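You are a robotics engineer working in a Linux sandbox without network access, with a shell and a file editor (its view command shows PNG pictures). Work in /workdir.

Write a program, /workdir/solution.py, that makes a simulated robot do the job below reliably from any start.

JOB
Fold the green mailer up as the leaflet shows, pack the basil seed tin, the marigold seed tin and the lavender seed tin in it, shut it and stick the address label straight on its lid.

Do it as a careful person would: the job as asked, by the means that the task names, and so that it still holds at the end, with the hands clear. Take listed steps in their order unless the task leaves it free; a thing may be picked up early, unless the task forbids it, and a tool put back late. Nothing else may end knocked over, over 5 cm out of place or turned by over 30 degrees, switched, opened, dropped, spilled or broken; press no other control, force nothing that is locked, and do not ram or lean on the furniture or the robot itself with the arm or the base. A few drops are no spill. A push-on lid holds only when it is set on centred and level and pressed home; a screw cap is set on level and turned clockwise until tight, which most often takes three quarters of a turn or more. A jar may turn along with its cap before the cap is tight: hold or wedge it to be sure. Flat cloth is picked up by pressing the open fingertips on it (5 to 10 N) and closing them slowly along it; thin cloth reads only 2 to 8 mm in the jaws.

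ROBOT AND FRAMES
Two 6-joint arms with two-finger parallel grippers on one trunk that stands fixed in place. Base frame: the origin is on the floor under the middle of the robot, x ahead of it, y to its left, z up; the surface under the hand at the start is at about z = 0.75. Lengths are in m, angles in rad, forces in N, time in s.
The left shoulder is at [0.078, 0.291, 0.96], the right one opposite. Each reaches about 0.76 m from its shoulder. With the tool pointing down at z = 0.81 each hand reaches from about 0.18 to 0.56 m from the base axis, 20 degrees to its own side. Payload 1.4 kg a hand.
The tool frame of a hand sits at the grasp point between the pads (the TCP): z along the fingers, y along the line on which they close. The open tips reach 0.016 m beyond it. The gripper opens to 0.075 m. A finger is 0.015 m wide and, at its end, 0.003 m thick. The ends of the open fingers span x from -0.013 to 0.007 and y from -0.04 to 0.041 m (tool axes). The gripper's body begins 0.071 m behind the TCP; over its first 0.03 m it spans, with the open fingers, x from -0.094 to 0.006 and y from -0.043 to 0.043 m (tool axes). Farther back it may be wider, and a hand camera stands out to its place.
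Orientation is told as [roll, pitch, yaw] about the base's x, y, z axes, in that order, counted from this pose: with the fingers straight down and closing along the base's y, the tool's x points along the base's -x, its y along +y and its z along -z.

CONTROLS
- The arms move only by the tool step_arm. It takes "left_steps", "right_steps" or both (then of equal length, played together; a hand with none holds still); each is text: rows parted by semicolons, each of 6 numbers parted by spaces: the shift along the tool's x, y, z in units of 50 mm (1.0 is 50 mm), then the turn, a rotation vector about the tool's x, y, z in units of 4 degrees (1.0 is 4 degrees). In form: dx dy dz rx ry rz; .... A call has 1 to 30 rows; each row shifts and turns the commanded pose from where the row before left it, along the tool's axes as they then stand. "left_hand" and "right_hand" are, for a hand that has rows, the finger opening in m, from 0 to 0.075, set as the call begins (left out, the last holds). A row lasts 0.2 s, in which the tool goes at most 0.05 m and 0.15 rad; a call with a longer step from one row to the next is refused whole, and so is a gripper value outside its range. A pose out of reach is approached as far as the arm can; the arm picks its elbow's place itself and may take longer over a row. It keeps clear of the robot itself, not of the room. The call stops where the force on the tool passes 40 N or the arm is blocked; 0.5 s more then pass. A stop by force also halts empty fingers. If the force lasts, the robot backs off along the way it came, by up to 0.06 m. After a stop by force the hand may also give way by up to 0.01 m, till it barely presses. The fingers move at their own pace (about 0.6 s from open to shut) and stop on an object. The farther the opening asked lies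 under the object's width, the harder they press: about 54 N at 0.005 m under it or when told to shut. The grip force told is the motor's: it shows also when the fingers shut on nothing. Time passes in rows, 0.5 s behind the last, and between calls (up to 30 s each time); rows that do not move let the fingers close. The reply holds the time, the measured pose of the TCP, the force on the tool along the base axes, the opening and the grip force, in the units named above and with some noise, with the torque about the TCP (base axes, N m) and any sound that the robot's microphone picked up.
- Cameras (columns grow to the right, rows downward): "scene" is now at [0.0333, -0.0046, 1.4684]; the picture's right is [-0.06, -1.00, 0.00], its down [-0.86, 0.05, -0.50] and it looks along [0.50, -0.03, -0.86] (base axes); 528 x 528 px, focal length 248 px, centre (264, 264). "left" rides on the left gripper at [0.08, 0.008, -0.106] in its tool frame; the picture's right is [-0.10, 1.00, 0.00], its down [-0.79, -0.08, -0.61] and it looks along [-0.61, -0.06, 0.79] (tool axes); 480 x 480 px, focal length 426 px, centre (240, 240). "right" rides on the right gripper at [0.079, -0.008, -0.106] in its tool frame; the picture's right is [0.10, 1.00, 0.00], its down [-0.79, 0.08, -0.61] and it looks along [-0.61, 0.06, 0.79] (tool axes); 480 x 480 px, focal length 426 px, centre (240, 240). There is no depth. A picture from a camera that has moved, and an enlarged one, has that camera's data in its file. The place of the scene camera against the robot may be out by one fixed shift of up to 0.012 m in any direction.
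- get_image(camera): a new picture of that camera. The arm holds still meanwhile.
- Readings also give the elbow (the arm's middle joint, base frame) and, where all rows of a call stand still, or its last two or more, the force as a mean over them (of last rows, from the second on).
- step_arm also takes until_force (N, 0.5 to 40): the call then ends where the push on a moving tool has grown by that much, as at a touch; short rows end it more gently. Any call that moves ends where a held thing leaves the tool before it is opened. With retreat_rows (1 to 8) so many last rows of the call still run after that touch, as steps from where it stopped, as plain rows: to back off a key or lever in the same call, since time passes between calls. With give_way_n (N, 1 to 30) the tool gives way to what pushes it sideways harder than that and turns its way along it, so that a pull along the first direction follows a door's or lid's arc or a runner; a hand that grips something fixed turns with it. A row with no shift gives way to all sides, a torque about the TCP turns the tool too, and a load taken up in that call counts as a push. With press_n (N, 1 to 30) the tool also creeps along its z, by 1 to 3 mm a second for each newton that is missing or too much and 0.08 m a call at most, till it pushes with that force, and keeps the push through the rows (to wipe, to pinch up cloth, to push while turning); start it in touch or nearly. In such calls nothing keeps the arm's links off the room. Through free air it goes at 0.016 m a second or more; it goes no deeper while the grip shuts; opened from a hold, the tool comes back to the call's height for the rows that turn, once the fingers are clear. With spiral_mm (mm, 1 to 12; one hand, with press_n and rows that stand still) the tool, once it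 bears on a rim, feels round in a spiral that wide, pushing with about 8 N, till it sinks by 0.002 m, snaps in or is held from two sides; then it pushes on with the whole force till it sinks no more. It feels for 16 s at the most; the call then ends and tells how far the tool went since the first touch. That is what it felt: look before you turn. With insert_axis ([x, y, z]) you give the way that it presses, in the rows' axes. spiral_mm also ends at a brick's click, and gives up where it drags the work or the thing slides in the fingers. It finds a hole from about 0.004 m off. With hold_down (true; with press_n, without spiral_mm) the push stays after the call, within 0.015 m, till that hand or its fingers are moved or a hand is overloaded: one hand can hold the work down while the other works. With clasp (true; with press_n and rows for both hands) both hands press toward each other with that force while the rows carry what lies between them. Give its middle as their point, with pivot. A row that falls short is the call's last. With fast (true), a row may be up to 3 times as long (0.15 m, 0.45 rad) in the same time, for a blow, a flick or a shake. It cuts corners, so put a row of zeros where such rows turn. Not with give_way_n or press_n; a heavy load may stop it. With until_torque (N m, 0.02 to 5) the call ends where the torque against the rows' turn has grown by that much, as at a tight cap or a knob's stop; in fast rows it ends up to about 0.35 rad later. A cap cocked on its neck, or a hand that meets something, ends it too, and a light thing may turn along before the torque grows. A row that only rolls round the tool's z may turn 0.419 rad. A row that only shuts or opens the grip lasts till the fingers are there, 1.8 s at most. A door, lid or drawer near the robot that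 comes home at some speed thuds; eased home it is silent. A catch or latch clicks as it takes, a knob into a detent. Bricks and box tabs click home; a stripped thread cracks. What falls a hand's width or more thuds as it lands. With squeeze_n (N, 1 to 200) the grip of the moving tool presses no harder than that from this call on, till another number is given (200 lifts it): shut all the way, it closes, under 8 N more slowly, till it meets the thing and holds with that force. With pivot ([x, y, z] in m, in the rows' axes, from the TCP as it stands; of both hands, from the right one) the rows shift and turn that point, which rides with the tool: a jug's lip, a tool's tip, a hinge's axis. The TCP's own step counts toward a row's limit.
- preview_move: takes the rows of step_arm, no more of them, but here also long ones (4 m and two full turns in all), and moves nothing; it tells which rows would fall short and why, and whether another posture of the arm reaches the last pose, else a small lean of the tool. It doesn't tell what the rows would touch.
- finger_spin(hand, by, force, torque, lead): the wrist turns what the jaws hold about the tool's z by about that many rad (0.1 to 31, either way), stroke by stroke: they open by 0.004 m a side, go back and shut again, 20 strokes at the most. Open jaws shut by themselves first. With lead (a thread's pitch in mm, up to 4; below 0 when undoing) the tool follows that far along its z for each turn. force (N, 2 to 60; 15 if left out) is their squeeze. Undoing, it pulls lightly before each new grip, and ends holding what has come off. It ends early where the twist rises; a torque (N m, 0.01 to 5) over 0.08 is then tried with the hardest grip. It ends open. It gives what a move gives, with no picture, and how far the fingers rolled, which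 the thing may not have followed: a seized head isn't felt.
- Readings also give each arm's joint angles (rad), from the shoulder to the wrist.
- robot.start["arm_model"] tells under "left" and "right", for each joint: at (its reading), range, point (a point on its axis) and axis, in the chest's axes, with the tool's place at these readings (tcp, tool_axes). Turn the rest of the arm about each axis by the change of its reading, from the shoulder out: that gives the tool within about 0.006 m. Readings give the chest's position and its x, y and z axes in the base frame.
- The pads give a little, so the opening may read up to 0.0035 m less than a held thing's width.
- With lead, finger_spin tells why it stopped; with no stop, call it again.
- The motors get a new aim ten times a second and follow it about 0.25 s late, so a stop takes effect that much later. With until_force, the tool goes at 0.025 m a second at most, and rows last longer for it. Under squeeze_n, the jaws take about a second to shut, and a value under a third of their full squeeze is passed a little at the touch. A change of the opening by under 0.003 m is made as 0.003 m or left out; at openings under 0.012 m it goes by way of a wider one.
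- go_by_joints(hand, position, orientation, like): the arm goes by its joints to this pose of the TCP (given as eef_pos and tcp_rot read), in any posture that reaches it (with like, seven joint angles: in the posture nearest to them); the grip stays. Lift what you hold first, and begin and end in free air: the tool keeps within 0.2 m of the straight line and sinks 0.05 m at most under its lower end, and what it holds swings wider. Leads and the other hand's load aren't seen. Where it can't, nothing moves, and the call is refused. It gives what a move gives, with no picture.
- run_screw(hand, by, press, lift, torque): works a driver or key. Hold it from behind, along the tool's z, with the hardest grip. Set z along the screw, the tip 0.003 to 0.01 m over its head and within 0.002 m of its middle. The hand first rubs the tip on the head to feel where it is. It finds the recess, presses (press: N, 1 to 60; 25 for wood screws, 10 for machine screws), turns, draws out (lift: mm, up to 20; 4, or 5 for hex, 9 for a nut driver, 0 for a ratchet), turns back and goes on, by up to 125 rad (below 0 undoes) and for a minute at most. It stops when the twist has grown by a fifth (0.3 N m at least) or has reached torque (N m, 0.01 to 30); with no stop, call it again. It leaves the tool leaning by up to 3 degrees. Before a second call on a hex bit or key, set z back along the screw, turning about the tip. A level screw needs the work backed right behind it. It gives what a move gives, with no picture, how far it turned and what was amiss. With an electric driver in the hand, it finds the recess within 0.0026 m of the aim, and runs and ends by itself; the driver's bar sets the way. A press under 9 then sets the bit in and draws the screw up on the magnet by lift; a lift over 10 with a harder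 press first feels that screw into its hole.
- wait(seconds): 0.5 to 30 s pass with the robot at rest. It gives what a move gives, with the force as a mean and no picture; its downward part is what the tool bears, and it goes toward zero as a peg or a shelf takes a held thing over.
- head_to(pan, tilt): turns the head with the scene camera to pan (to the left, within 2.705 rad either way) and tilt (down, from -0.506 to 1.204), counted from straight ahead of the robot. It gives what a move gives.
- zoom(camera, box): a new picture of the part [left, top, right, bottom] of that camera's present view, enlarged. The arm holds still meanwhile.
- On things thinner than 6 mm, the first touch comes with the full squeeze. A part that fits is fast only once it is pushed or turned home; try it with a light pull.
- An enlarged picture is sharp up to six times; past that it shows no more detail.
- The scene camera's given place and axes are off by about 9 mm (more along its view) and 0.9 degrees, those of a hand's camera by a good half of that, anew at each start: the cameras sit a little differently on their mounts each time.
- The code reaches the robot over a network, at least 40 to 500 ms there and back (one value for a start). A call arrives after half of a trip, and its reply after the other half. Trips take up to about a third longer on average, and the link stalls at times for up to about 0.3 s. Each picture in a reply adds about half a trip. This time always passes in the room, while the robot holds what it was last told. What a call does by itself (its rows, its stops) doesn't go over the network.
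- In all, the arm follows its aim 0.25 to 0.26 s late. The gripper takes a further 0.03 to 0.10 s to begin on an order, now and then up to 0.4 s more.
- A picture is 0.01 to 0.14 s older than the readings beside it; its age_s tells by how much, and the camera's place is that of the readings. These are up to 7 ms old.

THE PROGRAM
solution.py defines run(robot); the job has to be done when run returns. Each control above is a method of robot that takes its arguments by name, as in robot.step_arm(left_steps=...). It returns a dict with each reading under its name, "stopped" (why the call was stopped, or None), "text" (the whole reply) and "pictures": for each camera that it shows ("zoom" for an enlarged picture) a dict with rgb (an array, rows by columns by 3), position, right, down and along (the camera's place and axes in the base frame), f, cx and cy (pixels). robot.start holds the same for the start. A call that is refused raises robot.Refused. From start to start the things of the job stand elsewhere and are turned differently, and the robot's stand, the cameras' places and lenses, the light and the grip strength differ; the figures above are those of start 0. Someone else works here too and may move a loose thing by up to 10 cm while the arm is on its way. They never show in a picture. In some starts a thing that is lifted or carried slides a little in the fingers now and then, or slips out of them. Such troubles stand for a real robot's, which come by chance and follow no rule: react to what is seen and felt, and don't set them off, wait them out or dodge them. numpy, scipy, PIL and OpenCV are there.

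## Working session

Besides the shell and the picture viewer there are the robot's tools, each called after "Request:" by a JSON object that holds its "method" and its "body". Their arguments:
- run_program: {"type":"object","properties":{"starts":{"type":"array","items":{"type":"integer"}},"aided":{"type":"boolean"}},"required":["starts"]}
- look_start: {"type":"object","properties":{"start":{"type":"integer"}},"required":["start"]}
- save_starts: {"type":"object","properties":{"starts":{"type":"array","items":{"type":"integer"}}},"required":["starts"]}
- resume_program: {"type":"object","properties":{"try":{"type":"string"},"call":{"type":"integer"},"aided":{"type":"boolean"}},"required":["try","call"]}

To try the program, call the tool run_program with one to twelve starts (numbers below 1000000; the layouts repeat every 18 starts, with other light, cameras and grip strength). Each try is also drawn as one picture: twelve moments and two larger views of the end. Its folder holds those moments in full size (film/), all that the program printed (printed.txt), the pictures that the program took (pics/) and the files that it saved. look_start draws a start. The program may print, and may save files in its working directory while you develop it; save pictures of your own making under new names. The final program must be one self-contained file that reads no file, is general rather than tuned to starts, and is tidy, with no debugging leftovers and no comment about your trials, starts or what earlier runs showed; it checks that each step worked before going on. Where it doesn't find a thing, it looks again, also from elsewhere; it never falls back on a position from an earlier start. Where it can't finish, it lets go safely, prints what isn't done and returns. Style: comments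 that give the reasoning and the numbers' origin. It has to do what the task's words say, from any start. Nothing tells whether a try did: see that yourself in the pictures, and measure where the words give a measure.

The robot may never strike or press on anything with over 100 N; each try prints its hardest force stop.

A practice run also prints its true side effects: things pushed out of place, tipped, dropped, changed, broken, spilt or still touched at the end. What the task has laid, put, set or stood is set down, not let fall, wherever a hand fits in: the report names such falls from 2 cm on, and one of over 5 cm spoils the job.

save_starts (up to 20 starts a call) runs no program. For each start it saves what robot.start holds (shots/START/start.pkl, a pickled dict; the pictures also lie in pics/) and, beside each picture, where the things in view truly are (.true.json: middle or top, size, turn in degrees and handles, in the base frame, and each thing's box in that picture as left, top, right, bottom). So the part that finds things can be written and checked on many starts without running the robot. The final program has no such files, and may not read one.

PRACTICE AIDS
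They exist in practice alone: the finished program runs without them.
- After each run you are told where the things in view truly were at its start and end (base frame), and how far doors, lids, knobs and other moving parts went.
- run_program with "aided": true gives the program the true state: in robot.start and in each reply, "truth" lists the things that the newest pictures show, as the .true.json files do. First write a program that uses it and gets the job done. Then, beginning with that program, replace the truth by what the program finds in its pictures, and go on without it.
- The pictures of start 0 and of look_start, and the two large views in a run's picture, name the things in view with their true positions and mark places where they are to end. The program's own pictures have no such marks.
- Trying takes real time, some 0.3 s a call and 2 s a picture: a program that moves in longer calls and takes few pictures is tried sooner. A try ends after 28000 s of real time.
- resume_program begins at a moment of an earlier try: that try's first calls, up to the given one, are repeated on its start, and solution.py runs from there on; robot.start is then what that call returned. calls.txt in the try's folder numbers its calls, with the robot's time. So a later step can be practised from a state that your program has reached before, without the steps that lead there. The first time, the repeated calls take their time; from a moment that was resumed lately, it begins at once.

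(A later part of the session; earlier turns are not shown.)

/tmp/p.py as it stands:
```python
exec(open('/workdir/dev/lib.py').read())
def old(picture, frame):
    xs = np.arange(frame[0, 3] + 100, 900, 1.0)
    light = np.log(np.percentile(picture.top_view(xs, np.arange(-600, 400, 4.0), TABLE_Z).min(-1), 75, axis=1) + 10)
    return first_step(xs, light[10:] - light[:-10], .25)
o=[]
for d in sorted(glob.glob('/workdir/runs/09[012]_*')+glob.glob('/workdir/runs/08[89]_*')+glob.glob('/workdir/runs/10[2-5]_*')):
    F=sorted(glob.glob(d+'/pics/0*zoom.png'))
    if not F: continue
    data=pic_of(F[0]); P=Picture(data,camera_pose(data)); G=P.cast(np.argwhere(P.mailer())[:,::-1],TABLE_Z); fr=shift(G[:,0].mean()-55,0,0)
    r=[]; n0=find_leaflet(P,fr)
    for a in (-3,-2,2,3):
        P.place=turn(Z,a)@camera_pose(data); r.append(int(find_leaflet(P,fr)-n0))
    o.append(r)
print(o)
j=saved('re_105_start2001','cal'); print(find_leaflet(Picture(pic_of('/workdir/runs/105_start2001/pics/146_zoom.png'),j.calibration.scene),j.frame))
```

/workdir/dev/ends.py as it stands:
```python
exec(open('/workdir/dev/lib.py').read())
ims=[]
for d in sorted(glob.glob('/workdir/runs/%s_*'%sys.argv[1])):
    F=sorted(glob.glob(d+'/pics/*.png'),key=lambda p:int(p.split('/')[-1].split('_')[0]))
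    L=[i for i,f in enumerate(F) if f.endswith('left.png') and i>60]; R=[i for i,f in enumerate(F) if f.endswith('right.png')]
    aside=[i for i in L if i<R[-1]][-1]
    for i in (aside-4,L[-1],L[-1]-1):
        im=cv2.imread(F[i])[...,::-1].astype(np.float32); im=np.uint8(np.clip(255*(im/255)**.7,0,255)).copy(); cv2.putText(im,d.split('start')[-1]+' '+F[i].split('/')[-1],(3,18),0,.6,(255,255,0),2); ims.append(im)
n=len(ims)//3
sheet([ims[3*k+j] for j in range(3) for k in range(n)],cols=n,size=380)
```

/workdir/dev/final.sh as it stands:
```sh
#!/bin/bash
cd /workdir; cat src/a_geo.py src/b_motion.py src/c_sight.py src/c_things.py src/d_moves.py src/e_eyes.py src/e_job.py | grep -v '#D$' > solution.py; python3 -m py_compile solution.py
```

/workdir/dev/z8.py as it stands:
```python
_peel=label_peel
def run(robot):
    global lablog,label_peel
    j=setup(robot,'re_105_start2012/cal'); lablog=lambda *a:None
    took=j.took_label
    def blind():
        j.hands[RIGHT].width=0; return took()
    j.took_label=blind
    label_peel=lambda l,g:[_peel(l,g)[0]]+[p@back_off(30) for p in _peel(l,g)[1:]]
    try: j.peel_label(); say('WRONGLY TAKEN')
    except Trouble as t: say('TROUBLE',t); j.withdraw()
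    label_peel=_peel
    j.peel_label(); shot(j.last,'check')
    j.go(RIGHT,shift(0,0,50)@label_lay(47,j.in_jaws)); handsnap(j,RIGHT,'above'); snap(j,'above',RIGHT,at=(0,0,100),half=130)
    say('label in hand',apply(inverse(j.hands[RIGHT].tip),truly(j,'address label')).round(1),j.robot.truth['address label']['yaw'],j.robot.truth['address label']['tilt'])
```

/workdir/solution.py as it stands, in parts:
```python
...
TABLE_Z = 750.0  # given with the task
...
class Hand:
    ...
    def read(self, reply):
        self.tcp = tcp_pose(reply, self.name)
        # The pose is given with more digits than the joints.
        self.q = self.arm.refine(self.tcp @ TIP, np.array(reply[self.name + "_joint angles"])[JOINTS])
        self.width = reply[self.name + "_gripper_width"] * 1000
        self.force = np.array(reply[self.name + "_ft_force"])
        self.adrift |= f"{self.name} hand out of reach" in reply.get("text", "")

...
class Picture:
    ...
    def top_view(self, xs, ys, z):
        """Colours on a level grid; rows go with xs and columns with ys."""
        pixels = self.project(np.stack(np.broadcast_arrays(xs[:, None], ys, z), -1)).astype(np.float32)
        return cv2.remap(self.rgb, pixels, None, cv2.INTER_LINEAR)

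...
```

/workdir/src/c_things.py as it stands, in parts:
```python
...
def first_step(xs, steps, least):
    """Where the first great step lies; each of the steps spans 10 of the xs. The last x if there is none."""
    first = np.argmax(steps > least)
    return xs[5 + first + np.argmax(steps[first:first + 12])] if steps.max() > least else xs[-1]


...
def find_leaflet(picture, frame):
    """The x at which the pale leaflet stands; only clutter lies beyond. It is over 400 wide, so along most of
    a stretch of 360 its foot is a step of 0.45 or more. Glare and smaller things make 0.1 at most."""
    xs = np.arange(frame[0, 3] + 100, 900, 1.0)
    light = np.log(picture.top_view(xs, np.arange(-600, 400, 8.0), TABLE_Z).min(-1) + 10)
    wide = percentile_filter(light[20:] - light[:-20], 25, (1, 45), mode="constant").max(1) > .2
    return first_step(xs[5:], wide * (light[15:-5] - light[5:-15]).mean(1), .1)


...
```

Request:
{"method": "run_program", "body": {"starts": [2012], "aided": true}}

```text
start 2012: the program ran to its end; ended at 57 s after 37 calls; force stops 0; side effects: sp label is still touched; picture: runs/110_start2012/film.png
truly, at the start (base frame, m): green mailer middle [0.353, -0.132, 0.751], turned -80.0 degrees; basil seed tin middle [0.35, 0.236, 0.782], turned -88.0 degrees; green mailer inside top [0.357, -0.131, 0.752], turned -80.0 degrees; marigold seed tin middle [0.352, 0.16, 0.782], turned -88.0 degrees; lavender seed tin middle [0.425, 0.238, 0.782], turned -88.0 degrees; address label middle [0.424, -0.47, 0.825], turned -90.0 degrees; green mailer front wall middle [0.276, -0.146, 0.751], turned to 0.0 degrees (shut 90.0, open 0.0); green mailer left front ear middle [0.258, -0.041, 0.751], turned to -0.0 degrees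 (shut 90.0, open 0.0); green mailer right front ear middle [0.296, -0.251, 0.751], turned to -0.0 degrees (shut 90.0, open 0.0); green mailer left outer wall middle [0.333, -0.023, 0.751], turned to -0.0 degrees (shut 90.0, open 0.0); green mailer right outer wall middle [0.373, -0.241, 0.751], turned to -0.0 degrees (shut 90.0, open 0.0); green mailer back wall middle [0.43, -0.118, 0.751], turned to -0.0 degrees (shut 90.0, open 0.0); green mailer left wall top middle [0.328, 0.004, 0.751], turned to 0.0 degrees (shut 90.0, open 0.0); green mailer right wall top middle [0.378, -0.268, 0.751], turned to 0.0 degrees (shut 90.0, open 0.0); green mailer left back ear middle [0.409, -0.013, 0.751], turned to 0.0 degrees (shut 90.0, open 0.0); green mailer right back ear middle [0.448, -0.223, 0.751], turned to 0.0 degrees (shut 90.0, open 0.0)
truly, at the end (base frame, m): green mailer middle [0.353, -0.132, 0.751], turned -80.0 degrees; basil seed tin middle [0.35, 0.236, 0.782], turned -88.0 degrees; green mailer inside top [0.357, -0.131, 0.752], turned -80.0 degrees; marigold seed tin middle [0.352, 0.16, 0.782], turned -88.0 degrees; lavender seed tin middle [0.425, 0.238, 0.782], turned -88.0 degrees; address label middle [0.468, -0.026, 0.885], turned -64.0 degrees; green mailer left back ear middle [0.409, -0.013, 0.751], turned to 0.0 degrees (shut 90.0, open 0.0); green mailer left lid wing middle [0.491, -0.009, 0.751], turned to 0.0 degrees (shut 90.0, open 0.0); green mailer back wall middle [0.43, -0.118, 0.751], turned to -0.0 degrees (shut 90.0, open 0.0); green mailer lid middle [0.506, -0.104, 0.751], turned to -0.0 degrees (shut 90.0, open 0.0); green mailer left outer wall middle [0.333, -0.023, 0.751], turned to -0.0 degrees (shut 90.0, open 0.0);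 green mailer left wall top middle [0.328, 0.004, 0.751], turned to 0.0 degrees (shut 90.0, open 0.0); green mailer left inner wall middle [0.323, 0.031, 0.751], turned to 0.0 degrees (shut 90.0, open 0.0); green mailer tuck flap middle [0.579, -0.09, 0.751], turned to -0.0 degrees (shut 90.0, open 0.0); tomato seed tin middle [0.428, 0.163, 0.782], turned -88.0 degrees; green mailer right lid wing middle [0.525, -0.198, 0.751], turned to 0.0 degrees (shut 90.0, open 0.0)
truly, parts that move: green mailer front wall turns from 90 (shut) to 0 (open) degrees: 0 at the start, 0 to 0 on the way, 0 at the end; green mailer left front ear turns from 90 (shut) to 0 (open) degrees: -0 at the start, -0 to -0 on the way, -0 at the end; green mailer right front ear turns from 90 (shut) to 0 (open) degrees: -0 at the start, -0 to -0 on the way, -0 at the end; green mailer left outer wall turns from 90 (shut) to 0 (open) degrees: -0 at the start, -0 to -0 on the way, -0 at the end; green mailer right outer wall turns from 90 (shut) to 0 (open) degrees: -0 at the start, -0 to -0 on the way, -0 at the end; green mailer back wall turns from 90 (shut) to 0 (open) degrees: -0 at the start, -0 to -0 on the way, -0 at the end; green mailer left wall top turns from 90 (shut) to 0 (open) degrees: 0 at the start, 0 to 0 on the way, 0 at the end; green mailer right wall top turns from 90 (shut) to 0 (open) degrees: 0 at the start, 0 to 0 on the way, 0 at the end
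```

```bash
cd /workdir && cat /tmp/o.txt; d=$(ls -d runs/1*_start2012 | tail -1); echo $d; grep -v '^   \[m' $d/log.txt | tail -n +5 | cut -c1-130; cp $d/m0.jpg view/c.jpg; dev/final.sh
```

```text
[[-14, -6, 7, 12], [-3, -4, 4, 5], [-11, -8, 4, 8], [-13, 4, 8, 10], [-15, -1, 9, 13], [249, -12, 4, 7], [3, 1, 0, 3], [-11, -8, 4, 9], [-3, -1, 6, 280], [208, -7, 2, 3], [-18, -9, 8, 14], [-9, -4, 5, 10], [-18, -9, 8, 13], [-15, -2, 6, 9], [-11, -11, 4, 7], [-6, -2, 4, 9], [3, 2, 2, 3], [190, -7, 7, 9], [-19, -9, 9, 14], [-4, -1, 5, 3], [-11, -6, 4, 6], [160, -7, 2, 2], [1, 0, 2, 2], [-1, -3, 5, 8], [-12, -8, 10, 15], [280, 280, 6, 9], [-15, -8, 6, 9], [0, -2, 3, 7], [-13, -10, 6, 10], [221, 221, -1, -1], [-3, -8, 7, 11], [-10, -12, 5, 8]]
730.5696653037821
runs/110_start2012
way 1.00 (40, 1, 0)
confirm label [array([-1., -1.,  0.])]
label in R p=[ 379 -258   89] lag=[ 0 -1  0] rot=0 F=[-1 -1 -1] w=48.0 |  | box [  66 -133] -15 tilt 0
label raised R p=[ 381 -253  107] lag=[ 1 -1 -1] rot=0 F=[ 1  0 -1] w=24.0 |  | box [  66 -133] -15 tilt 0
label pinched R p=[ 381 -253  107] lag=[ 1 -1 -1] rot=0 F=[ 1  0 -1] w=0.0 |  | box [  66 -133] -15 tilt 0
WRONGLY TAKEN
way 1.00 (40, 1, 0)
confirm label [array([ 0., -0.,  0.])]
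label in R p=[ 389 -239   70] lag=[0 1 0] rot=0 F=[ 2  1 -1] w=47.9 |  | box [  66 -133] -15 tilt 0
label raised R p=[ 389 -236   84] lag=[2 3 3] rot=1 F=[ 0 -1 -1] w=24.0 |  | box [  66 -133] -15 tilt 0
label pinched R p=[ 390 -236   87] lag=[2 3 0] rot=1 F=[-1 -2 -1] w=0.3 |  | box [  66 -133] -15 tilt 0
above R p=[ 20  -7 156] lag=[0 1 3] rot=1 F=[0 0 1] w=0.3 |  | box [  66 -133] -15 tilt 0
label in hand [ 1.9 -1.  30.9] -64.0 46
```

View /workdir/view/c.jpg

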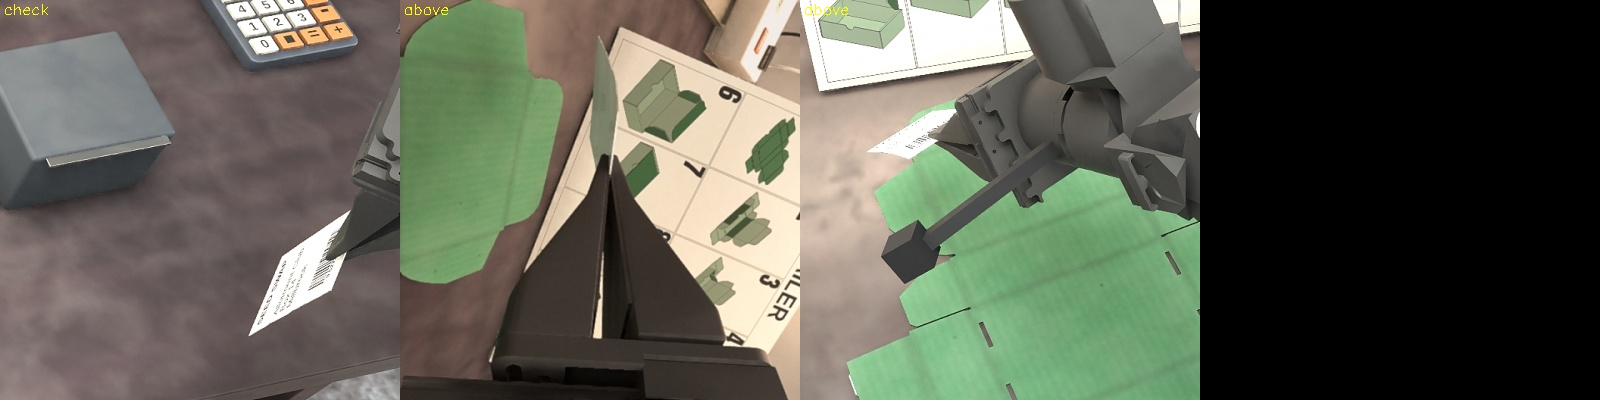

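```bash
cd /workdir && sed -i 's/(light\[15:-5\] - light\[5:-15\]).mean(1), .1)/(light[15:-5] - light[5:-15]).mean(1), 0)/' src/c_things.py && sed -i "s/lablog=lambda \*a:None$/lablog=lambda *a:None; j.call('head_to',pan=-.08,tilt=1.05)/; /j.go(RIGHT/d" dev/z8.py && dev/mk.sh dev/z5.py dev/z8.py; sed -i 's/r=\[\]; n0=find_leaflet(P,fr)/n0=find_leaflet(P,fr); r=[int(n0-old(P,shift(10,0,0)@fr))]/; s/(-3,-2,2,3)/(-3,3)/' /tmp/p.py; (python3 /tmp/p.py > /tmp/o.txt 2>&1 &)
```

```text
(no output)
```

Request:
{"method": "run_program", "body": {"starts": [2012], "aided": true}}

```text
start 2012: the program ran to its end; ended at 46 s after 28 calls; force stops 0; side effects: sp label is still touched; picture: runs/111_start2012/film.png
truly, at the start (base frame, m): green mailer middle [0.353, -0.132, 0.751], turned -80.0 degrees; basil seed tin middle [0.35, 0.236, 0.782], turned -88.0 degrees; green mailer inside top [0.357, -0.131, 0.752], turned -80.0 degrees; marigold seed tin middle [0.352, 0.16, 0.782], turned -88.0 degrees; lavender seed tin middle [0.425, 0.238, 0.782], turned -88.0 degrees; address label middle [0.424, -0.47, 0.825], turned -90.0 degrees; green mailer front wall middle [0.276, -0.146, 0.751], turned to 0.0 degrees (shut 90.0, open 0.0); green mailer left front ear middle [0.258, -0.041, 0.751], turned to -0.0 degrees (shut 90.0, open 0.0); green mailer right front ear middle [0.296, -0.251, 0.751], turned to -0.0 degrees (shut 90.0, open 0.0); green mailer left outer wall middle [0.333, -0.023, 0.751], turned to -0.0 degrees (shut 90.0, open 0.0); green mailer right outer wall middle [0.373, -0.241, 0.751], turned to -0.0 degrees (shut 90.0, open 0.0); green mailer back wall middle [0.43, -0.118, 0.751], turned to -0.0 degrees (shut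 90.0, open 0.0); green mailer left wall top middle [0.328, 0.004, 0.751], turned to 0.0 degrees (shut 90.0, open 0.0); green mailer right wall top middle [0.378, -0.268, 0.751], turned to 0.0 degrees (shut 90.0, open 0.0); green mailer left back ear middle [0.409, -0.013, 0.751], turned to 0.0 degrees (shut 90.0, open 0.0); green mailer right back ear middle [0.448, -0.223, 0.751], turned to 0.0 degrees (shut 90.0, open 0.0)
truly, at the end (base frame, m): green mailer middle [0.353, -0.132, 0.751], turned -80.0 degrees; basil seed tin middle [0.35, 0.236, 0.782], turned -88.0 degrees; green mailer inside top [0.357, -0.131, 0.752], turned -80.0 degrees; marigold seed tin middle [0.352, 0.16, 0.782], turned -88.0 degrees; lavender seed tin middle [0.425, 0.238, 0.782], turned -88.0 degrees; address label middle [0.23, -0.466, 0.941], turned -43.0 degrees; label feeder middle [0.46, -0.47, 0.787], turned -90.0 degrees; green mailer right front ear middle [0.296, -0.251, 0.751], turned to -0.0 degrees (shut 90.0, open 0.0); green mailer right inner wall middle [0.383, -0.294, 0.751], turned to 0.0 degrees (shut 90.0, open 0.0); green mailer right wall top middle [0.378, -0.268, 0.751], turned to 0.0 degrees (shut 90.0, open 0.0); green mailer right outer wall middle [0.373, -0.241, 0.751], turned to -0.0 degrees (shut 90.0, open 0.0); seed tin tray middle [0.389, 0.199, 0.765], turned -88.0 degrees; green mailer front wall middle [0.276, -0.146, 0.751], turned to 0.0 degrees (shut 90.0, open 0.0); green mailer right back ear middle [0.448, -0.223, 0.751], turned to 0.0 degrees (shut 90.0, open 0.0); tomato seed tin middle [0.428, 0.163, 0.782], turned -88.0 degrees; label roll middle [0.575, 0.35, 0.772], turned 180.0 degrees
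truly, parts that move: green mailer front wall turns from 90 (shut) to 0 (open) degrees: 0 at the start, 0 to 0 on the way, 0 at the end; green mailer left front ear turns from 90 (shut) to 0 (open) degrees: -0 at the start, -0 to -0 on the way, -0 at the end; green mailer right front ear turns from 90 (shut) to 0 (open) degrees: -0 at the start, -0 to -0 on the way, -0 at the end; green mailer left outer wall turns from 90 (shut) to 0 (open) degrees: -0 at the start, -0 to -0 on the way, -0 at the end; green mailer right outer wall turns from 90 (shut) to 0 (open) degrees: -0 at the start, -0 to -0 on the way, -0 at the end; green mailer back wall turns from 90 (shut) to 0 (open) degrees: -0 at the start, -0 to -0 on the way, -0 at the end; green mailer left wall top turns from 90 (shut) to 0 (open) degrees: 0 at the start, 0 to 0 on the way, 0 at the end; green mailer right wall top turns from 90 (shut) to 0 (open) degrees: 0 at the start, 0 to 0 on the way, 0 at the end
```

```bash
cd /workdir && cat /tmp/o.txt; d=$(ls -d runs/1*_start2012 | tail -1); echo $d; grep -v '^   \[m' $d/log.txt | tail -n +5 | cut -c1-100; dev/final.sh; python3 dev/lint.py; python3 dev/ends.py 105; ls runs | sed 's/.*start//' | sort -nu | tr '\n' ' '
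```

```text
[[-3, -14, 12], [-2, -3, 5], [-1, -11, 8], [-2, -13, 10], [-2, -15, 13], [-3, 249, 7], [-1, 3, 3], [-1, -11, 8], [0, -3, 4], [-1, -9, 3], [-3, -18, 14], [0, -9, 8], [-2, -18, 13], [-2, -15, 9], [0, -11, 7], [0, -6, 5], [-1, 1, 3], [-8, -6, 9], [-2, -19, 14], [0, -4, 2], [-1, -11, 6], [-6, -7, 2], [0, 1, 2], [-4, -1, 8], [1, -12, 12], [-7, 280, 9], [-2, -15, 9], [0, 0, 3], [-3, -13, 10], [1, -4, -1], [-1, -4, 11], [1, -10, 8]]
730.5696653037821
runs/111_start2012
way 1.00 (40, 1, 0)
confirm label [array([-2., -2.,  0.])]
label in R p=[ 379 -259   89] lag=[0 1 1] rot=0 F=[-1 -1  1] w=48.0 |  | box [  66 -133] -15 tilt 0
label raised R p=[ 380 -254  105] lag=[1 1 1] rot=0 F=[-1  0 -2] w=24.0 |  | box [  66 -133] -15 til
label pinched R p=[ 381 -254  105] lag=[1 1 1] rot=1 F=[ 0  0 -1] w=0.0 |  | box [  66 -133] -15 til
TROUBLE the label has stayed on its feeder
way 1.00 (40, 1, 0)
confirm label [array([-1., -2.,  0.])]
label in R p=[ 390 -239   71] lag=[-1  1 -1] rot=0 F=[0 0 1] w=47.7 |  | box [  66 -133] -15 tilt 0
label raised R p=[ 390 -235   84] lag=[1 3 3] rot=1 F=[ 0 -1 -2] w=23.8 |  | box [  66 -133] -15 til
label pinched R p=[ 390 -234   85] lag=[2 2 2] rot=1 F=[ 0 -3  0] w=0.3 |  | box [  66 -133] -15 til
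label in hand [-1.4 -1.  28.5] -43.0 89
unused globals set()
unused methods set()
unused attrs set()
2539 lines, longest 156
3 16 18 19 20 21 22 23 27 29 35 36 40 109 111 116 121 130 134 140 143 154 156 159 160 164 168 169 173 185 197 204 207 212 1001 1002 1003 1004 1005 1006 1007 1008 1009 1010 1011 1012 1013 1014 1015 1016 1017 1018 1025 2001 2008 2012 2015 2027 Traceback (most recent call last):
  File "/workdir/dev/ends.py", line 6, in <module>
    aside=[i for i in L if i<R[-1]][-1]
          ~~~~~~~~~~~~~~~~~~~~~~~~~^^^^
IndexError: list index out of range
```

View /workdir/view/a.png

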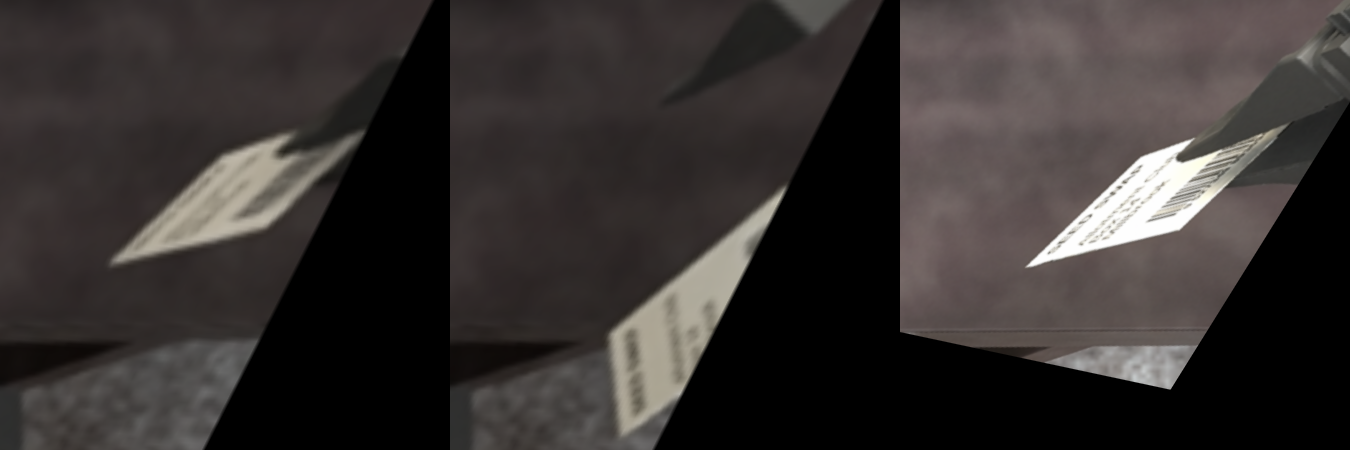

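```bash
cd /workdir && python3 - <<'E'
f='src/c_things.py'; s=open(f).read()
s=s.replace('light[20:] - light[:-20], 25, (1, 45), mode="constant").max(1) > .2\n','light[30:] - light[:-30], 25, (1, 45), mode="constant").max(1) > .25  # the span allows for a slant\n').replace('first_step(xs[5:], wide * (light[15:-5] - light[5:-15])','first_step(xs[15:], wide * (light[25:-5] - light[15:-15])').replace('make 0.1 at most','make 0.15 at most')
open(f,'w').write(s)
s=open('/tmp/p.py').read()
s=s.replace("    for a in (-3,3):","    xs=np.arange(fr[0,3]+100,900,1.); l=np.log(P.top_view(xs,np.arange(-600,400,8.),TABLE_Z).min(-1)+10); w=percentile_filter(l[30:]-l[:-30],25,(1,45),mode='constant').max(1); k=int(n0-xs[0])-20; r+=[int(100*w[:max(1,k-25)].max()),int(100*w[max(0,k-25):k+25].max())]\n    for a in (-3,3):")
open('/tmp/p.py','w').write(s)
E
python3 /tmp/p.py & (sed -i "s/'\/workdir\/runs\/%s_\*'%sys.argv\[1\]/'\/workdir\/runs\/%s*'%sys.argv[1]/" dev/ends.py; python3 dev/ends.py '105_start20[01][58]'); wait; dev/final.sh; python3 dev/lint.py; cp solution.py dev/final_v5.txt; sed -n '/^def find_leaflet/,/^def find_tray/p' solution.py
```

```text
[[-3, 7, 79, -14, 12], [-2, 3, 76, -3, 5], [-1, 8, 65, -10, 8], [-2, 7, 70, -11, 10], [-2, 9, 67, -14, 13], [-3, 6, 70, -13, 7], [-1, 4, 76, 3, 3], [-1, 9, 64, -10, 9], [0, 2, 72, -3, 6], [-1, 5, 70, -8, 3], [-3, 9, 69, -6, 14], [0, 5, 77, -9, 9], [-2, 5, 79, -18, 13], [-2, 9, 77, -13, 9], [0, 8, 74, -11, 7], [0, 4, 78, -6, 6], [-1, 2, 75, 3, 3], [-8, 11, 72, -5, 9], [-2, 6, 72, -17, 14], [0, 2, 72, -4, 3], [-1, 3, 72, -9, 6], [-6, 9, 70, -5, 2], [0, 3, 62, 1, 2], [-4, 9, 72, 0, 8], [1, 10, 84, -12, 13], [-7, 7, 59, -10, 9], [-2, 3, 79, -14, 9], [0, 3, 74, 0, 4], [-3, 11, 71, -12, 10], [1, 6, 57, 1, -1], [-1, 4, 78, -3, 11], [1, 6, 80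, -10, 8]]
730.5696653037821
unused globals set()
unused methods set()
unused attrs set()
2539 lines, longest 156
def find_leaflet(picture, frame):
    """The x at which the pale leaflet stands; only clutter lies beyond. It is over 400 wide, so along most of
    a stretch of 360 its foot is a step of 0.45 or more. Glare and smaller things make 0.15 at most."""
    xs = np.arange(frame[0, 3] + 100, 900, 1.0)
    light = np.log(picture.top_view(xs, np.arange(-600, 400, 8.0), TABLE_Z).min(-1) + 10)
    wide = percentile_filter(light[30:] - light[:-30], 25, (1, 45), mode="constant").max(1) > .25  # the span allows for a slant
    return first_step(xs[15:], wide * (light[25:-5] - light[15:-15]).mean(1), 0)


def find_tray(picture):
```

View /workdir/view/a.png

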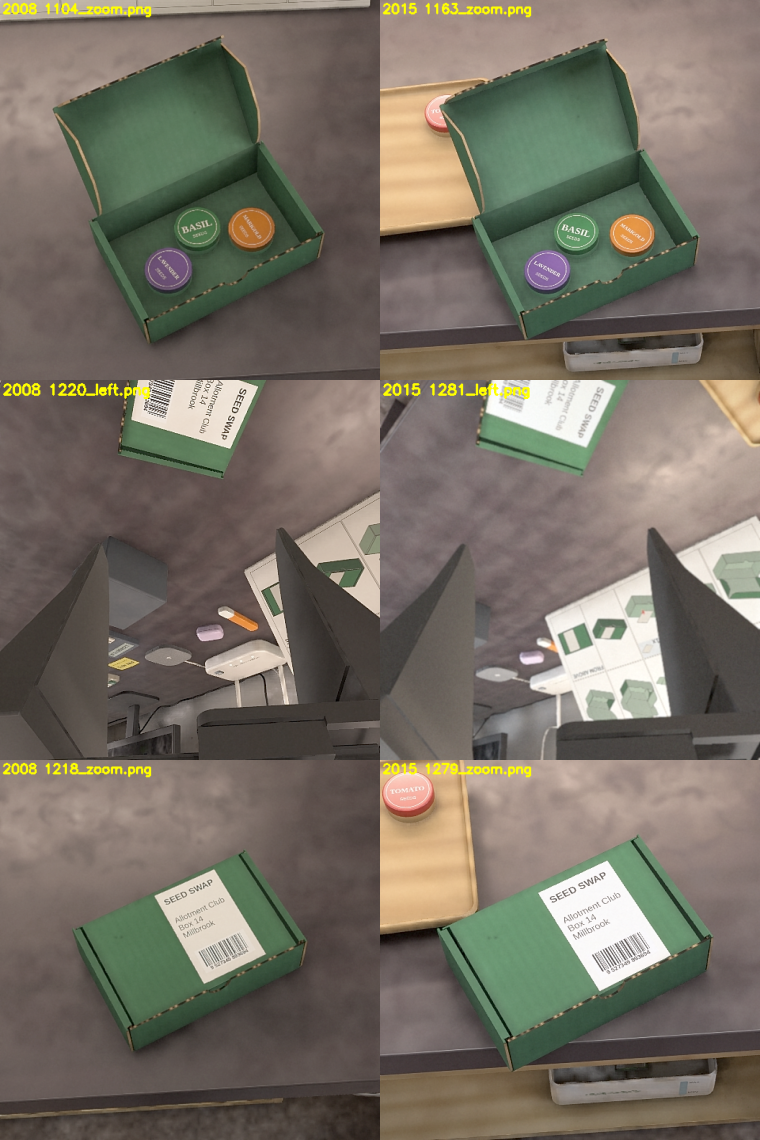

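Request:
{"method": "run_program", "body": {"starts": [2019,2030,2011,2007]}}

```text
start 2019: the program ran to its end; ended at 2504 s after 1175 calls; force stops 0; side effects: none; picture: runs/112_start2019/film.png
truly, at the start (base frame, m): green mailer middle [0.461, -0.066, 0.751], turned -93.0 degrees; basil seed tin middle [0.474, 0.274, 0.782], turned -87.0 degrees; green mailer inside top [0.465, -0.066, 0.752], turned -93.0 degrees; marigold seed tin middle [0.478, 0.198, 0.782], turned -87.0 degrees; lavender seed tin middle [0.55, 0.278, 0.782], turned -87.0 degrees; address label middle [0.524, -0.42, 0.825], turned -90.0 degrees; green mailer front wall middle [0.383, -0.062, 0.751], turned to 0.0 degrees (shut 90.0, open 0.0); green mailer right front ear middle [0.379, -0.168, 0.751], turned to -0.0 degrees (shut 90.0, open 0.0); green mailer right outer wall middle [0.455, -0.177, 0.751], turned to -0.0 degrees (shut 90.0, open 0.0); green mailer right wall top middle [0.454, -0.204, 0.751], turned to 0.0 degrees (shut 90.0, open 0.0); green mailer left front ear middle [0.39, 0.044, 0.751], turned to -0.0 degrees (shut 90.0, open 0.0); green mailer right inner wall middle [0.453, -0.231, 0.751], turned to 0.0 degrees (shut 90.0, open 0.0); green mailer left outer wall middle [0.467, 0.045, 0.751], turned to -0.0 degrees (shut 90.0, open 0.0); green mailer right back ear middle [0.532, -0.176, 0.751], turned to 0.0 degrees (shut 90.0, open 0.0); green mailer back wall middle [0.539, -0.07, 0.751], turned to -0.0 degrees (shut 90.0, open 0.0); green mailer left wall top middle [0.468, 0.072, 0.751], turned to 0.0 degrees (shut 90.0, open 0.0)
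truly, at the end (base frame, m): green mailer middle [0.435, -0.005, 0.751], turned -66.0 degrees; address label middle [0.448, -0.024, 0.8], turned -66.0 degrees; label feeder middle [0.56, -0.42, 0.787], turned -90.0 degrees; seed tin tray middle [0.514, 0.238, 0.765], turned -87.0 degrees
truly, parts that move: green mailer front wall turns from 90 (shut) to 0 (open) degrees: 0 at the start, 0 to 146.1 on the way, 89.2 at the end; green mailer right front ear turns from 90 (shut) to 0 (open) degrees: -0 at the start, -19.7 to 150.2 on the way, 89.5 at the end; green mailer right outer wall turns from 90 (shut) to 0 (open) degrees: -0 at the start, -0.1 to 90.6 on the way, 89.5 at the end; green mailer right wall top turns from 90 (shut) to 0 (open) degrees: 0 at the start, -1.3 to 96.3 on the way, 95.8 at the end; green mailer left front ear turns from 90 (shut) to 0 (open) degrees: -0 at the start, -19.7 to 150.9 on the way, 89.5 at the end; green mailer right inner wall turns from 90 (shut) to 0 (open) degrees: 0 at the start, -0.2 to 149.1 on the way, 84.1 at the end; green mailer left outer wall turns from 90 (shut) to 0 (open) degrees: -0 at the start, -0.1 to 90.6 on the way, 89.5 at the end; green mailer right back ear turns from 90 (shut) to 0 (open) degrees: 0 at the start, -11.4 to 156.6 on the way, 89.5 at the end

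start 2030: the program ran to its end; ended at 2294 s after 1160 calls; force stops 1, the hardest at 40 N; side effects: none; picture: runs/112_start2030/film.png
truly, at the start (base frame, m): green mailer middle [0.353, -0.132, 0.751], turned -80.0 degrees; basil seed tin middle [0.35, 0.236, 0.782], turned -88.0 degrees; green mailer inside top [0.357, -0.131, 0.752], turned -80.0 degrees; marigold seed tin middle [0.352, 0.16, 0.782], turned -88.0 degrees; lavender seed tin middle [0.425, 0.238, 0.782], turned -88.0 degrees; address label middle [0.424, -0.47, 0.825], turned -90.0 degrees; green mailer right front ear middle [0.296, -0.251, 0.751], turned to -0.0 degrees (shut 90.0, open 0.0); green mailer right outer wall middle [0.373, -0.241, 0.751], turned to -0.0 degrees (shut 90.0, open 0.0); green mailer right wall top middle [0.378, -0.268, 0.751], turned to 0.0 degrees (shut 90.0, open 0.0); green mailer front wall middle [0.276, -0.146, 0.751], turned to 0.0 degrees (shut 90.0, open 0.0); green mailer right inner wall middle [0.383, -0.294, 0.751], turned to 0.0 degrees (shut 90.0, open 0.0); green mailer right back ear middle [0.448, -0.223, 0.751], turned to 0.0 degrees (shut 90.0, open 0.0); green mailer back wall middle [0.43, -0.118, 0.751], turned to -0.0 degrees (shut 90.0, open 0.0); green mailer left inner wall middle [0.323, 0.031, 0.751], turned to 0.0 degrees (shut 90.0, open 0.0); green mailer left wall top middle [0.328, 0.004, 0.751], turned to 0.0 degrees (shut 90.0, open 0.0); green mailer left outer wall middle [0.333, -0.023, 0.751], turned to -0.0 degrees (shut 90.0, open 0.0)
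truly, at the end (base frame, m): green mailer middle [0.438, -0.016, 0.751], turned -66.0 degrees; address label middle [0.449, -0.037, 0.8], turned -65.0 degrees; label feeder middle [0.46, -0.47, 0.787], turned -90.0 degrees; seed tin tray middle [0.389, 0.199, 0.765], turned -88.0 degrees; tomato seed tin middle [0.428, 0.163, 0.782], turned -88.0 degrees; label roll middle [0.575, 0.35, 0.772], turned 180.0 degrees; laminating pouch middle [0.575, 0.52, 0.751], turned -92.0 degrees; calculator zero key middle [0.516, -0.694, 0.766], slid to -0.0 (shut 0.0, open 0.002); calculator point key middle [0.516, -0.718, 0.766], slid to -0.0 (shut 0.0, open 0.002); calculator one key middle [0.537, -0.694, 0.766], slid to -0.0 (shut 0.0, open 0.002)
truly, parts that move: green mailer right front ear turns from 90 (shut) to 0 (open) degrees: -0 at the start, -22.3 to 149.4 on the way, 89.5 at the end; green mailer right outer wall turns from 90 (shut) to 0 (open) degrees: -0 at the start, -0.1 to 90.6 on the way, 89.5 at the end; green mailer right wall top turns from 90 (shut) to 0 (open) degrees: 0 at the start, -1.2 to 94.2 on the way, 93.5 at the end; green mailer front wall turns from 90 (shut) to 0 (open) degrees: 0 at the start, 0 to 146.9 on the way, 89.3 at the end; green mailer right inner wall turns from 90 (shut) to 0 (open) degrees: 0 at the start, 0 to 150.7 on the way, 86.2 at the end; green mailer right back ear turns from 90 (shut) to 0 (open) degrees: 0 at the start, -6.3 to 154 on the way, 89.5 at the end; green mailer back wall turns from 90 (shut) to 0 (open) degrees: -0 at the start, -0.1 to 145.7 on the way, 91.2 at the end; green mailer left inner wall turns from 90 (shut) to 0 (open) degrees: 0 at the start, 0 to 144.7 on the way, 86.2 at the end

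start 2011: the program ran to its end; ended at 2734 s after 1231 calls; force stops 0; side effects: none; picture: runs/112_start2011/film.png
truly, at the start (base frame, m): green mailer middle [0.365, -0.153, 0.751], turned -118.0 degrees; basil seed tin middle [0.359, 0.197, 0.782], turned -91.0 degrees; green mailer inside top [0.369, -0.155, 0.752], turned -118.0 degrees; marigold seed tin middle [0.359, 0.121, 0.782], turned -91.0 degrees; lavender seed tin middle [0.435, 0.196, 0.782], turned -91.0 degrees; address label middle [0.424, -0.52, 0.825], turned -90.0 degrees; green mailer right outer wall middle [0.313, -0.251, 0.751], turned to -0.0 degrees (shut 90.0, open 0.0); green mailer right wall top middle [0.3, -0.275, 0.751], turned to 0.0 degrees (shut 90.0, open 0.0); green mailer right front ear middle [0.247, -0.21, 0.751], turned to -0.0 degrees (shut 90.0, open 0.0); green mailer right back ear middle [0.383, -0.283, 0.751], turned to 0.0 degrees (shut 90.0, open 0.0); green mailer left front ear middle [0.348, -0.023, 0.751], turned to -0.0 degrees (shut 90.0, open 0.0); green mailer front wall middle [0.297, -0.116, 0.751], turned to 0.0 degrees (shut 90.0, open 0.0); green mailer back wall middle [0.435, -0.19, 0.751], turned to -0.0 degrees (shut 90.0, open 0.0); green mailer right inner wall middle [0.287, -0.298, 0.751], turned to 0.0 degrees (shut 90.0, open 0.0); tomato seed tin middle [0.435, 0.12, 0.782], turned -91.0 degrees; seed tin tray middle [0.397, 0.158, 0.765], turned -91.0 degrees
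truly, at the end (base frame, m): address label middle [0.427, -0.056, 0.8], turned -66.0 degrees; label feeder middle [0.46, -0.52, 0.787], turned -90.0 degrees; seed tin tray middle [0.397, 0.158, 0.765], turned -91.0 degrees; laminating pouch middle [0.575, 0.47, 0.751], turned -92.0 degrees; label roll middle [0.575, 0.3, 0.772], turned 180.0 degrees
truly, parts that move: green mailer right outer wall turns from 90 (shut) to 0 (open) degrees: -0 at the start, -0.1 to 90.6 on the way, 89.5 at the end; green mailer right wall top turns from 90 (shut) to 0 (open) degrees: 0 at the start, -0.5 to 96.1 on the way, 95.4 at the end; green mailer right front ear turns from 90 (shut) to 0 (open) degrees: -0 at the start, -21.1 to 150 on the way, 89.5 at the end; green mailer right back ear turns from 90 (shut) to 0 (open) degrees: 0 at the start, -21.2 to 152.7 on the way, 89.5 at the end; green mailer left front ear turns from 90 (shut) to 0 (open) degrees: -0 at the start, -21.1 to 148.5 on the way, 89.5 at the end; green mailer front wall turns from 90 (shut) to 0 (open) degrees: 0 at the start, 0 to 146.5 on the way, 89.2 at the end; green mailer back wall turns from 90 (shut) to 0 (open) degrees: -0 at the start, -0 to 146.6 on the way, 91.2 at the end; green mailer right inner wall turns from 90 (shut) to 0 (open) degrees: 0 at the start, -0.1 to 148.8 on the way, 84.4 at the end

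start 2007: the program ran to its end; ended at 2829 s after 1156 calls; force stops 0; side effects: none; picture: runs/112_start2007/film.png
truly, at the start (base frame, m): green mailer middle [0.296, -0.103, 0.751], turned -72.0 degrees; basil seed tin middle [0.317, 0.255, 0.782], turned -85.0 degrees; green mailer inside top [0.3, -0.102, 0.752], turned -72.0 degrees; marigold seed tin middle [0.323, 0.179, 0.782], turned -85.0 degrees; lavender seed tin middle [0.393, 0.261, 0.782], turned -85.0 degrees; address label middle [0.373, -0.427, 0.825], turned -90.0 degrees; tomato seed tin middle [0.399, 0.186, 0.782], turned -85.0 degrees; seed tin tray middle [0.358, 0.22, 0.765], turned -85.0 degrees; green mailer back wall middle [0.37, -0.078, 0.751], turned to -0.0 degrees (shut 90.0, open 0.0); green mailer right outer wall middle [0.331, -0.209, 0.751], turned to -0.0 degrees (shut 90.0, open 0.0); green mailer front wall middle [0.222, -0.128, 0.751], turned to 0.0 degrees (shut 90.0, open 0.0); green mailer right back ear middle [0.402, -0.18, 0.751], turned to 0.0 degrees (shut 90.0, open 0.0); green mailer left inner wall middle [0.243, 0.053, 0.751], turned to 0.0 degrees (shut 90.0, open 0.0); green mailer right wall top middle [0.339, -0.234, 0.751], turned to 0.0 degrees (shut 90.0, open 0.0); green mailer left back ear middle [0.335, 0.022, 0.751], turned to 0.0 degrees (shut 90.0, open 0.0); green mailer right front ear middle [0.256, -0.229, 0.751], turned to -0.0 degrees (shut 90.0, open 0.0)
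truly, at the end (base frame, m): green mailer middle [0.386, -0.01, 0.751], turned -61.0 degrees; address label middle [0.398, -0.029, 0.8], turned -61.0 degrees; label feeder middle [0.408, -0.427, 0.787], turned -90.0 degrees; seed tin tray middle [0.358, 0.22, 0.765], turned -85.0 degrees; label roll middle [0.525, 0.4, 0.772], turned 180.0 degrees; calculator zero key middle [0.466, -0.644, 0.766], slid to -0.0 (shut 0.0, open 0.002); tomato seed tin middle [0.399, 0.185, 0.782], turned -85.0 degrees; calculator point key middle [0.466, -0.668, 0.766], slid to -0.0 (shut 0.0, open 0.002); laminating pouch middle [0.525, 0.57, 0.751], turned -92.0 degrees; calculator two key middle [0.487, -0.668, 0.766], slid to -0.0 (shut 0.0, open 0.002); calculator equals key middle [0.466, -0.692, 0.766], slid to -0.0 (shut 0.0, open 0.002); calculator three key middle [0.487, -0.692, 0.766], slid to -0.0 (shut 0.0, open 0.002); calculator five key middle [0.508, -0.668, 0.766], slid to -0.0 (shut 0.0, open 0.002); calculator six key middle [0.508, -0.692, 0.766], slid to -0.0 (shut 0.0, open 0.002); calculator minus key middle [0.487, -0.716, 0.766], slid to -0.0 (shut 0.0, open 0.002); grey mouse scroll wheel middle [0.317, -0.826, 0.777], turned to 0.0 degrees (shut 0.0, open 360.0)
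truly, parts that move: green mailer back wall turns from 90 (shut) to 0 (open) degrees: -0 at the start, -0 to 148 on the way, 91.2 at the end; green mailer right outer wall turns from 90 (shut) to 0 (open) degrees: -0 at the start, -0.1 to 90.6 on the way, 89.5 at the end; green mailer front wall turns from 90 (shut) to 0 (open) degrees: 0 at the start, 0 to 149.1 on the way, 89.3 at the end; green mailer right back ear turns from 90 (shut) to 0 (open) degrees: 0 at the start, -11.6 to 154 on the way, 89.5 at the end; green mailer left inner wall turns from 90 (shut) to 0 (open) degrees: 0 at the start, -0.1 to 147.7 on the way, 88.1 at the end; green mailer right wall top turns from 90 (shut) to 0 (open) degrees: 0 at the start, -1.2 to 96.6 on the way, 95.6 at the end; green mailer left back ear turns from 90 (shut) to 0 (open) degrees: 0 at the start, -25.1 to 158.1 on the way, 89.5 at the end; green mailer right front ear turns from 90 (shut) to 0 (open) degrees: -0 at the start, -27.7 to 148.7 on the way, 89.5 at the end
```

```bash
cd /workdir && cmp solution.py dev/final_v5.txt && echo same && wc solution.py && ls && ls dev | head -100 && cat dev/ends.py && cat dev/final.sh
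```

```text
same
  2538  16743 131667 solution.py
__pycache__
dev
pics
runs
shots
solution.py
src
src_ctx10
src_ctx11
src_ctx12
src_ctx5
src_ctx6
src_ctx7
src_ctx8
src_ctx9
start0
view
aid.py
aid_old.py
c1.py
c2.py
c3.py
c4.py
c5.py
c6.py
chk.py
cmp.py
e1.py
e2.py
e3.py
e4.py
e5.py
e6.py
e7.py
e8.py
e9.py
ed.py
ends.py
errfit.py
f1.py
f2.py
final.sh
final_v1.txt
final_v2.txt
final_v3.txt
final_v4.txt
final_v5.txt
flat.py
geo.py
kin.py
lab.py
lib.py
lint.py
mk.sh
mock.py
mont.py
mot.py
off.py
opt.py
p1.py
p2.py
parked.py
pick.py
plan.py
plan.txt
recal.py
rect.py
rep.sh
res.sh
seg.sh
shape.py
t1.py
t2.py
t3.py
t4.py
t5.py
t6.py
t7.py
tail.py
trk.py
v1.py
v2.py
x0.py
x0_old.py
x1.py
x2.py
x3.py
x4.py
x5.py
x6.py
x7.py
x8.py
y1.py
y2.py
z1.py
z2.py
z3.py
z4.py
z5.py
z6.py
z7.py
z8.py
exec(open('/workdir/dev/lib.py').read())
ims=[]
for d in sorted(glob.glob('/workdir/runs/%s*'%sys.argv[1])):
    F=sorted(glob.glob(d+'/pics/*.png'),key=lambda p:int(p.split('/')[-1].split('_')[0]))
    L=[i for i,f in enumerate(F) if f.endswith('left.png') and i>60]; R=[i for i,f in enumerate(F) if f.endswith('right.png')]
    aside=[i for i in L if i<R[-1]][-1]
    for i in (aside-4,L[-1],L[-1]-1):
        im=cv2.imread(F[i])[...,::-1].astype(np.float32); im=np.uint8(np.clip(255*(im/255)**.7,0,255)).copy(); cv2.putText(im,d.split('start')[-1]+' '+F[i].split('/')[-1],(3,18),0,.6,(255,255,0),2); ims.append(im)
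n=len(ims)//3
sheet([ims[3*k+j] for j in range(3) for k in range(n)],cols=n,size=380)
#!/bin/bash
cd /workdir; cat src/a_geo.py src/b_motion.py src/c_sight.py src/c_things.py src/d_moves.py src/e_eyes.py src/e_job.py | grep -v '#D$' > solution.py; python3 -m py_compile solution.py
```

```bash
cd /workdir && python3 dev/ends.py 112_ ; ls -la view/a.png; ls -d */ ; ls tries 2>/dev/null | tail -20
```

```text
-rw-r--r-- 1 agent agent 2297249 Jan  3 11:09 view/a.png
__pycache__/
dev/
pics/
runs/
shots/
src/
src_ctx10/
src_ctx11/
src_ctx12/
src_ctx5/
src_ctx6/
src_ctx7/
src_ctx8/
src_ctx9/
start0/
view/
```

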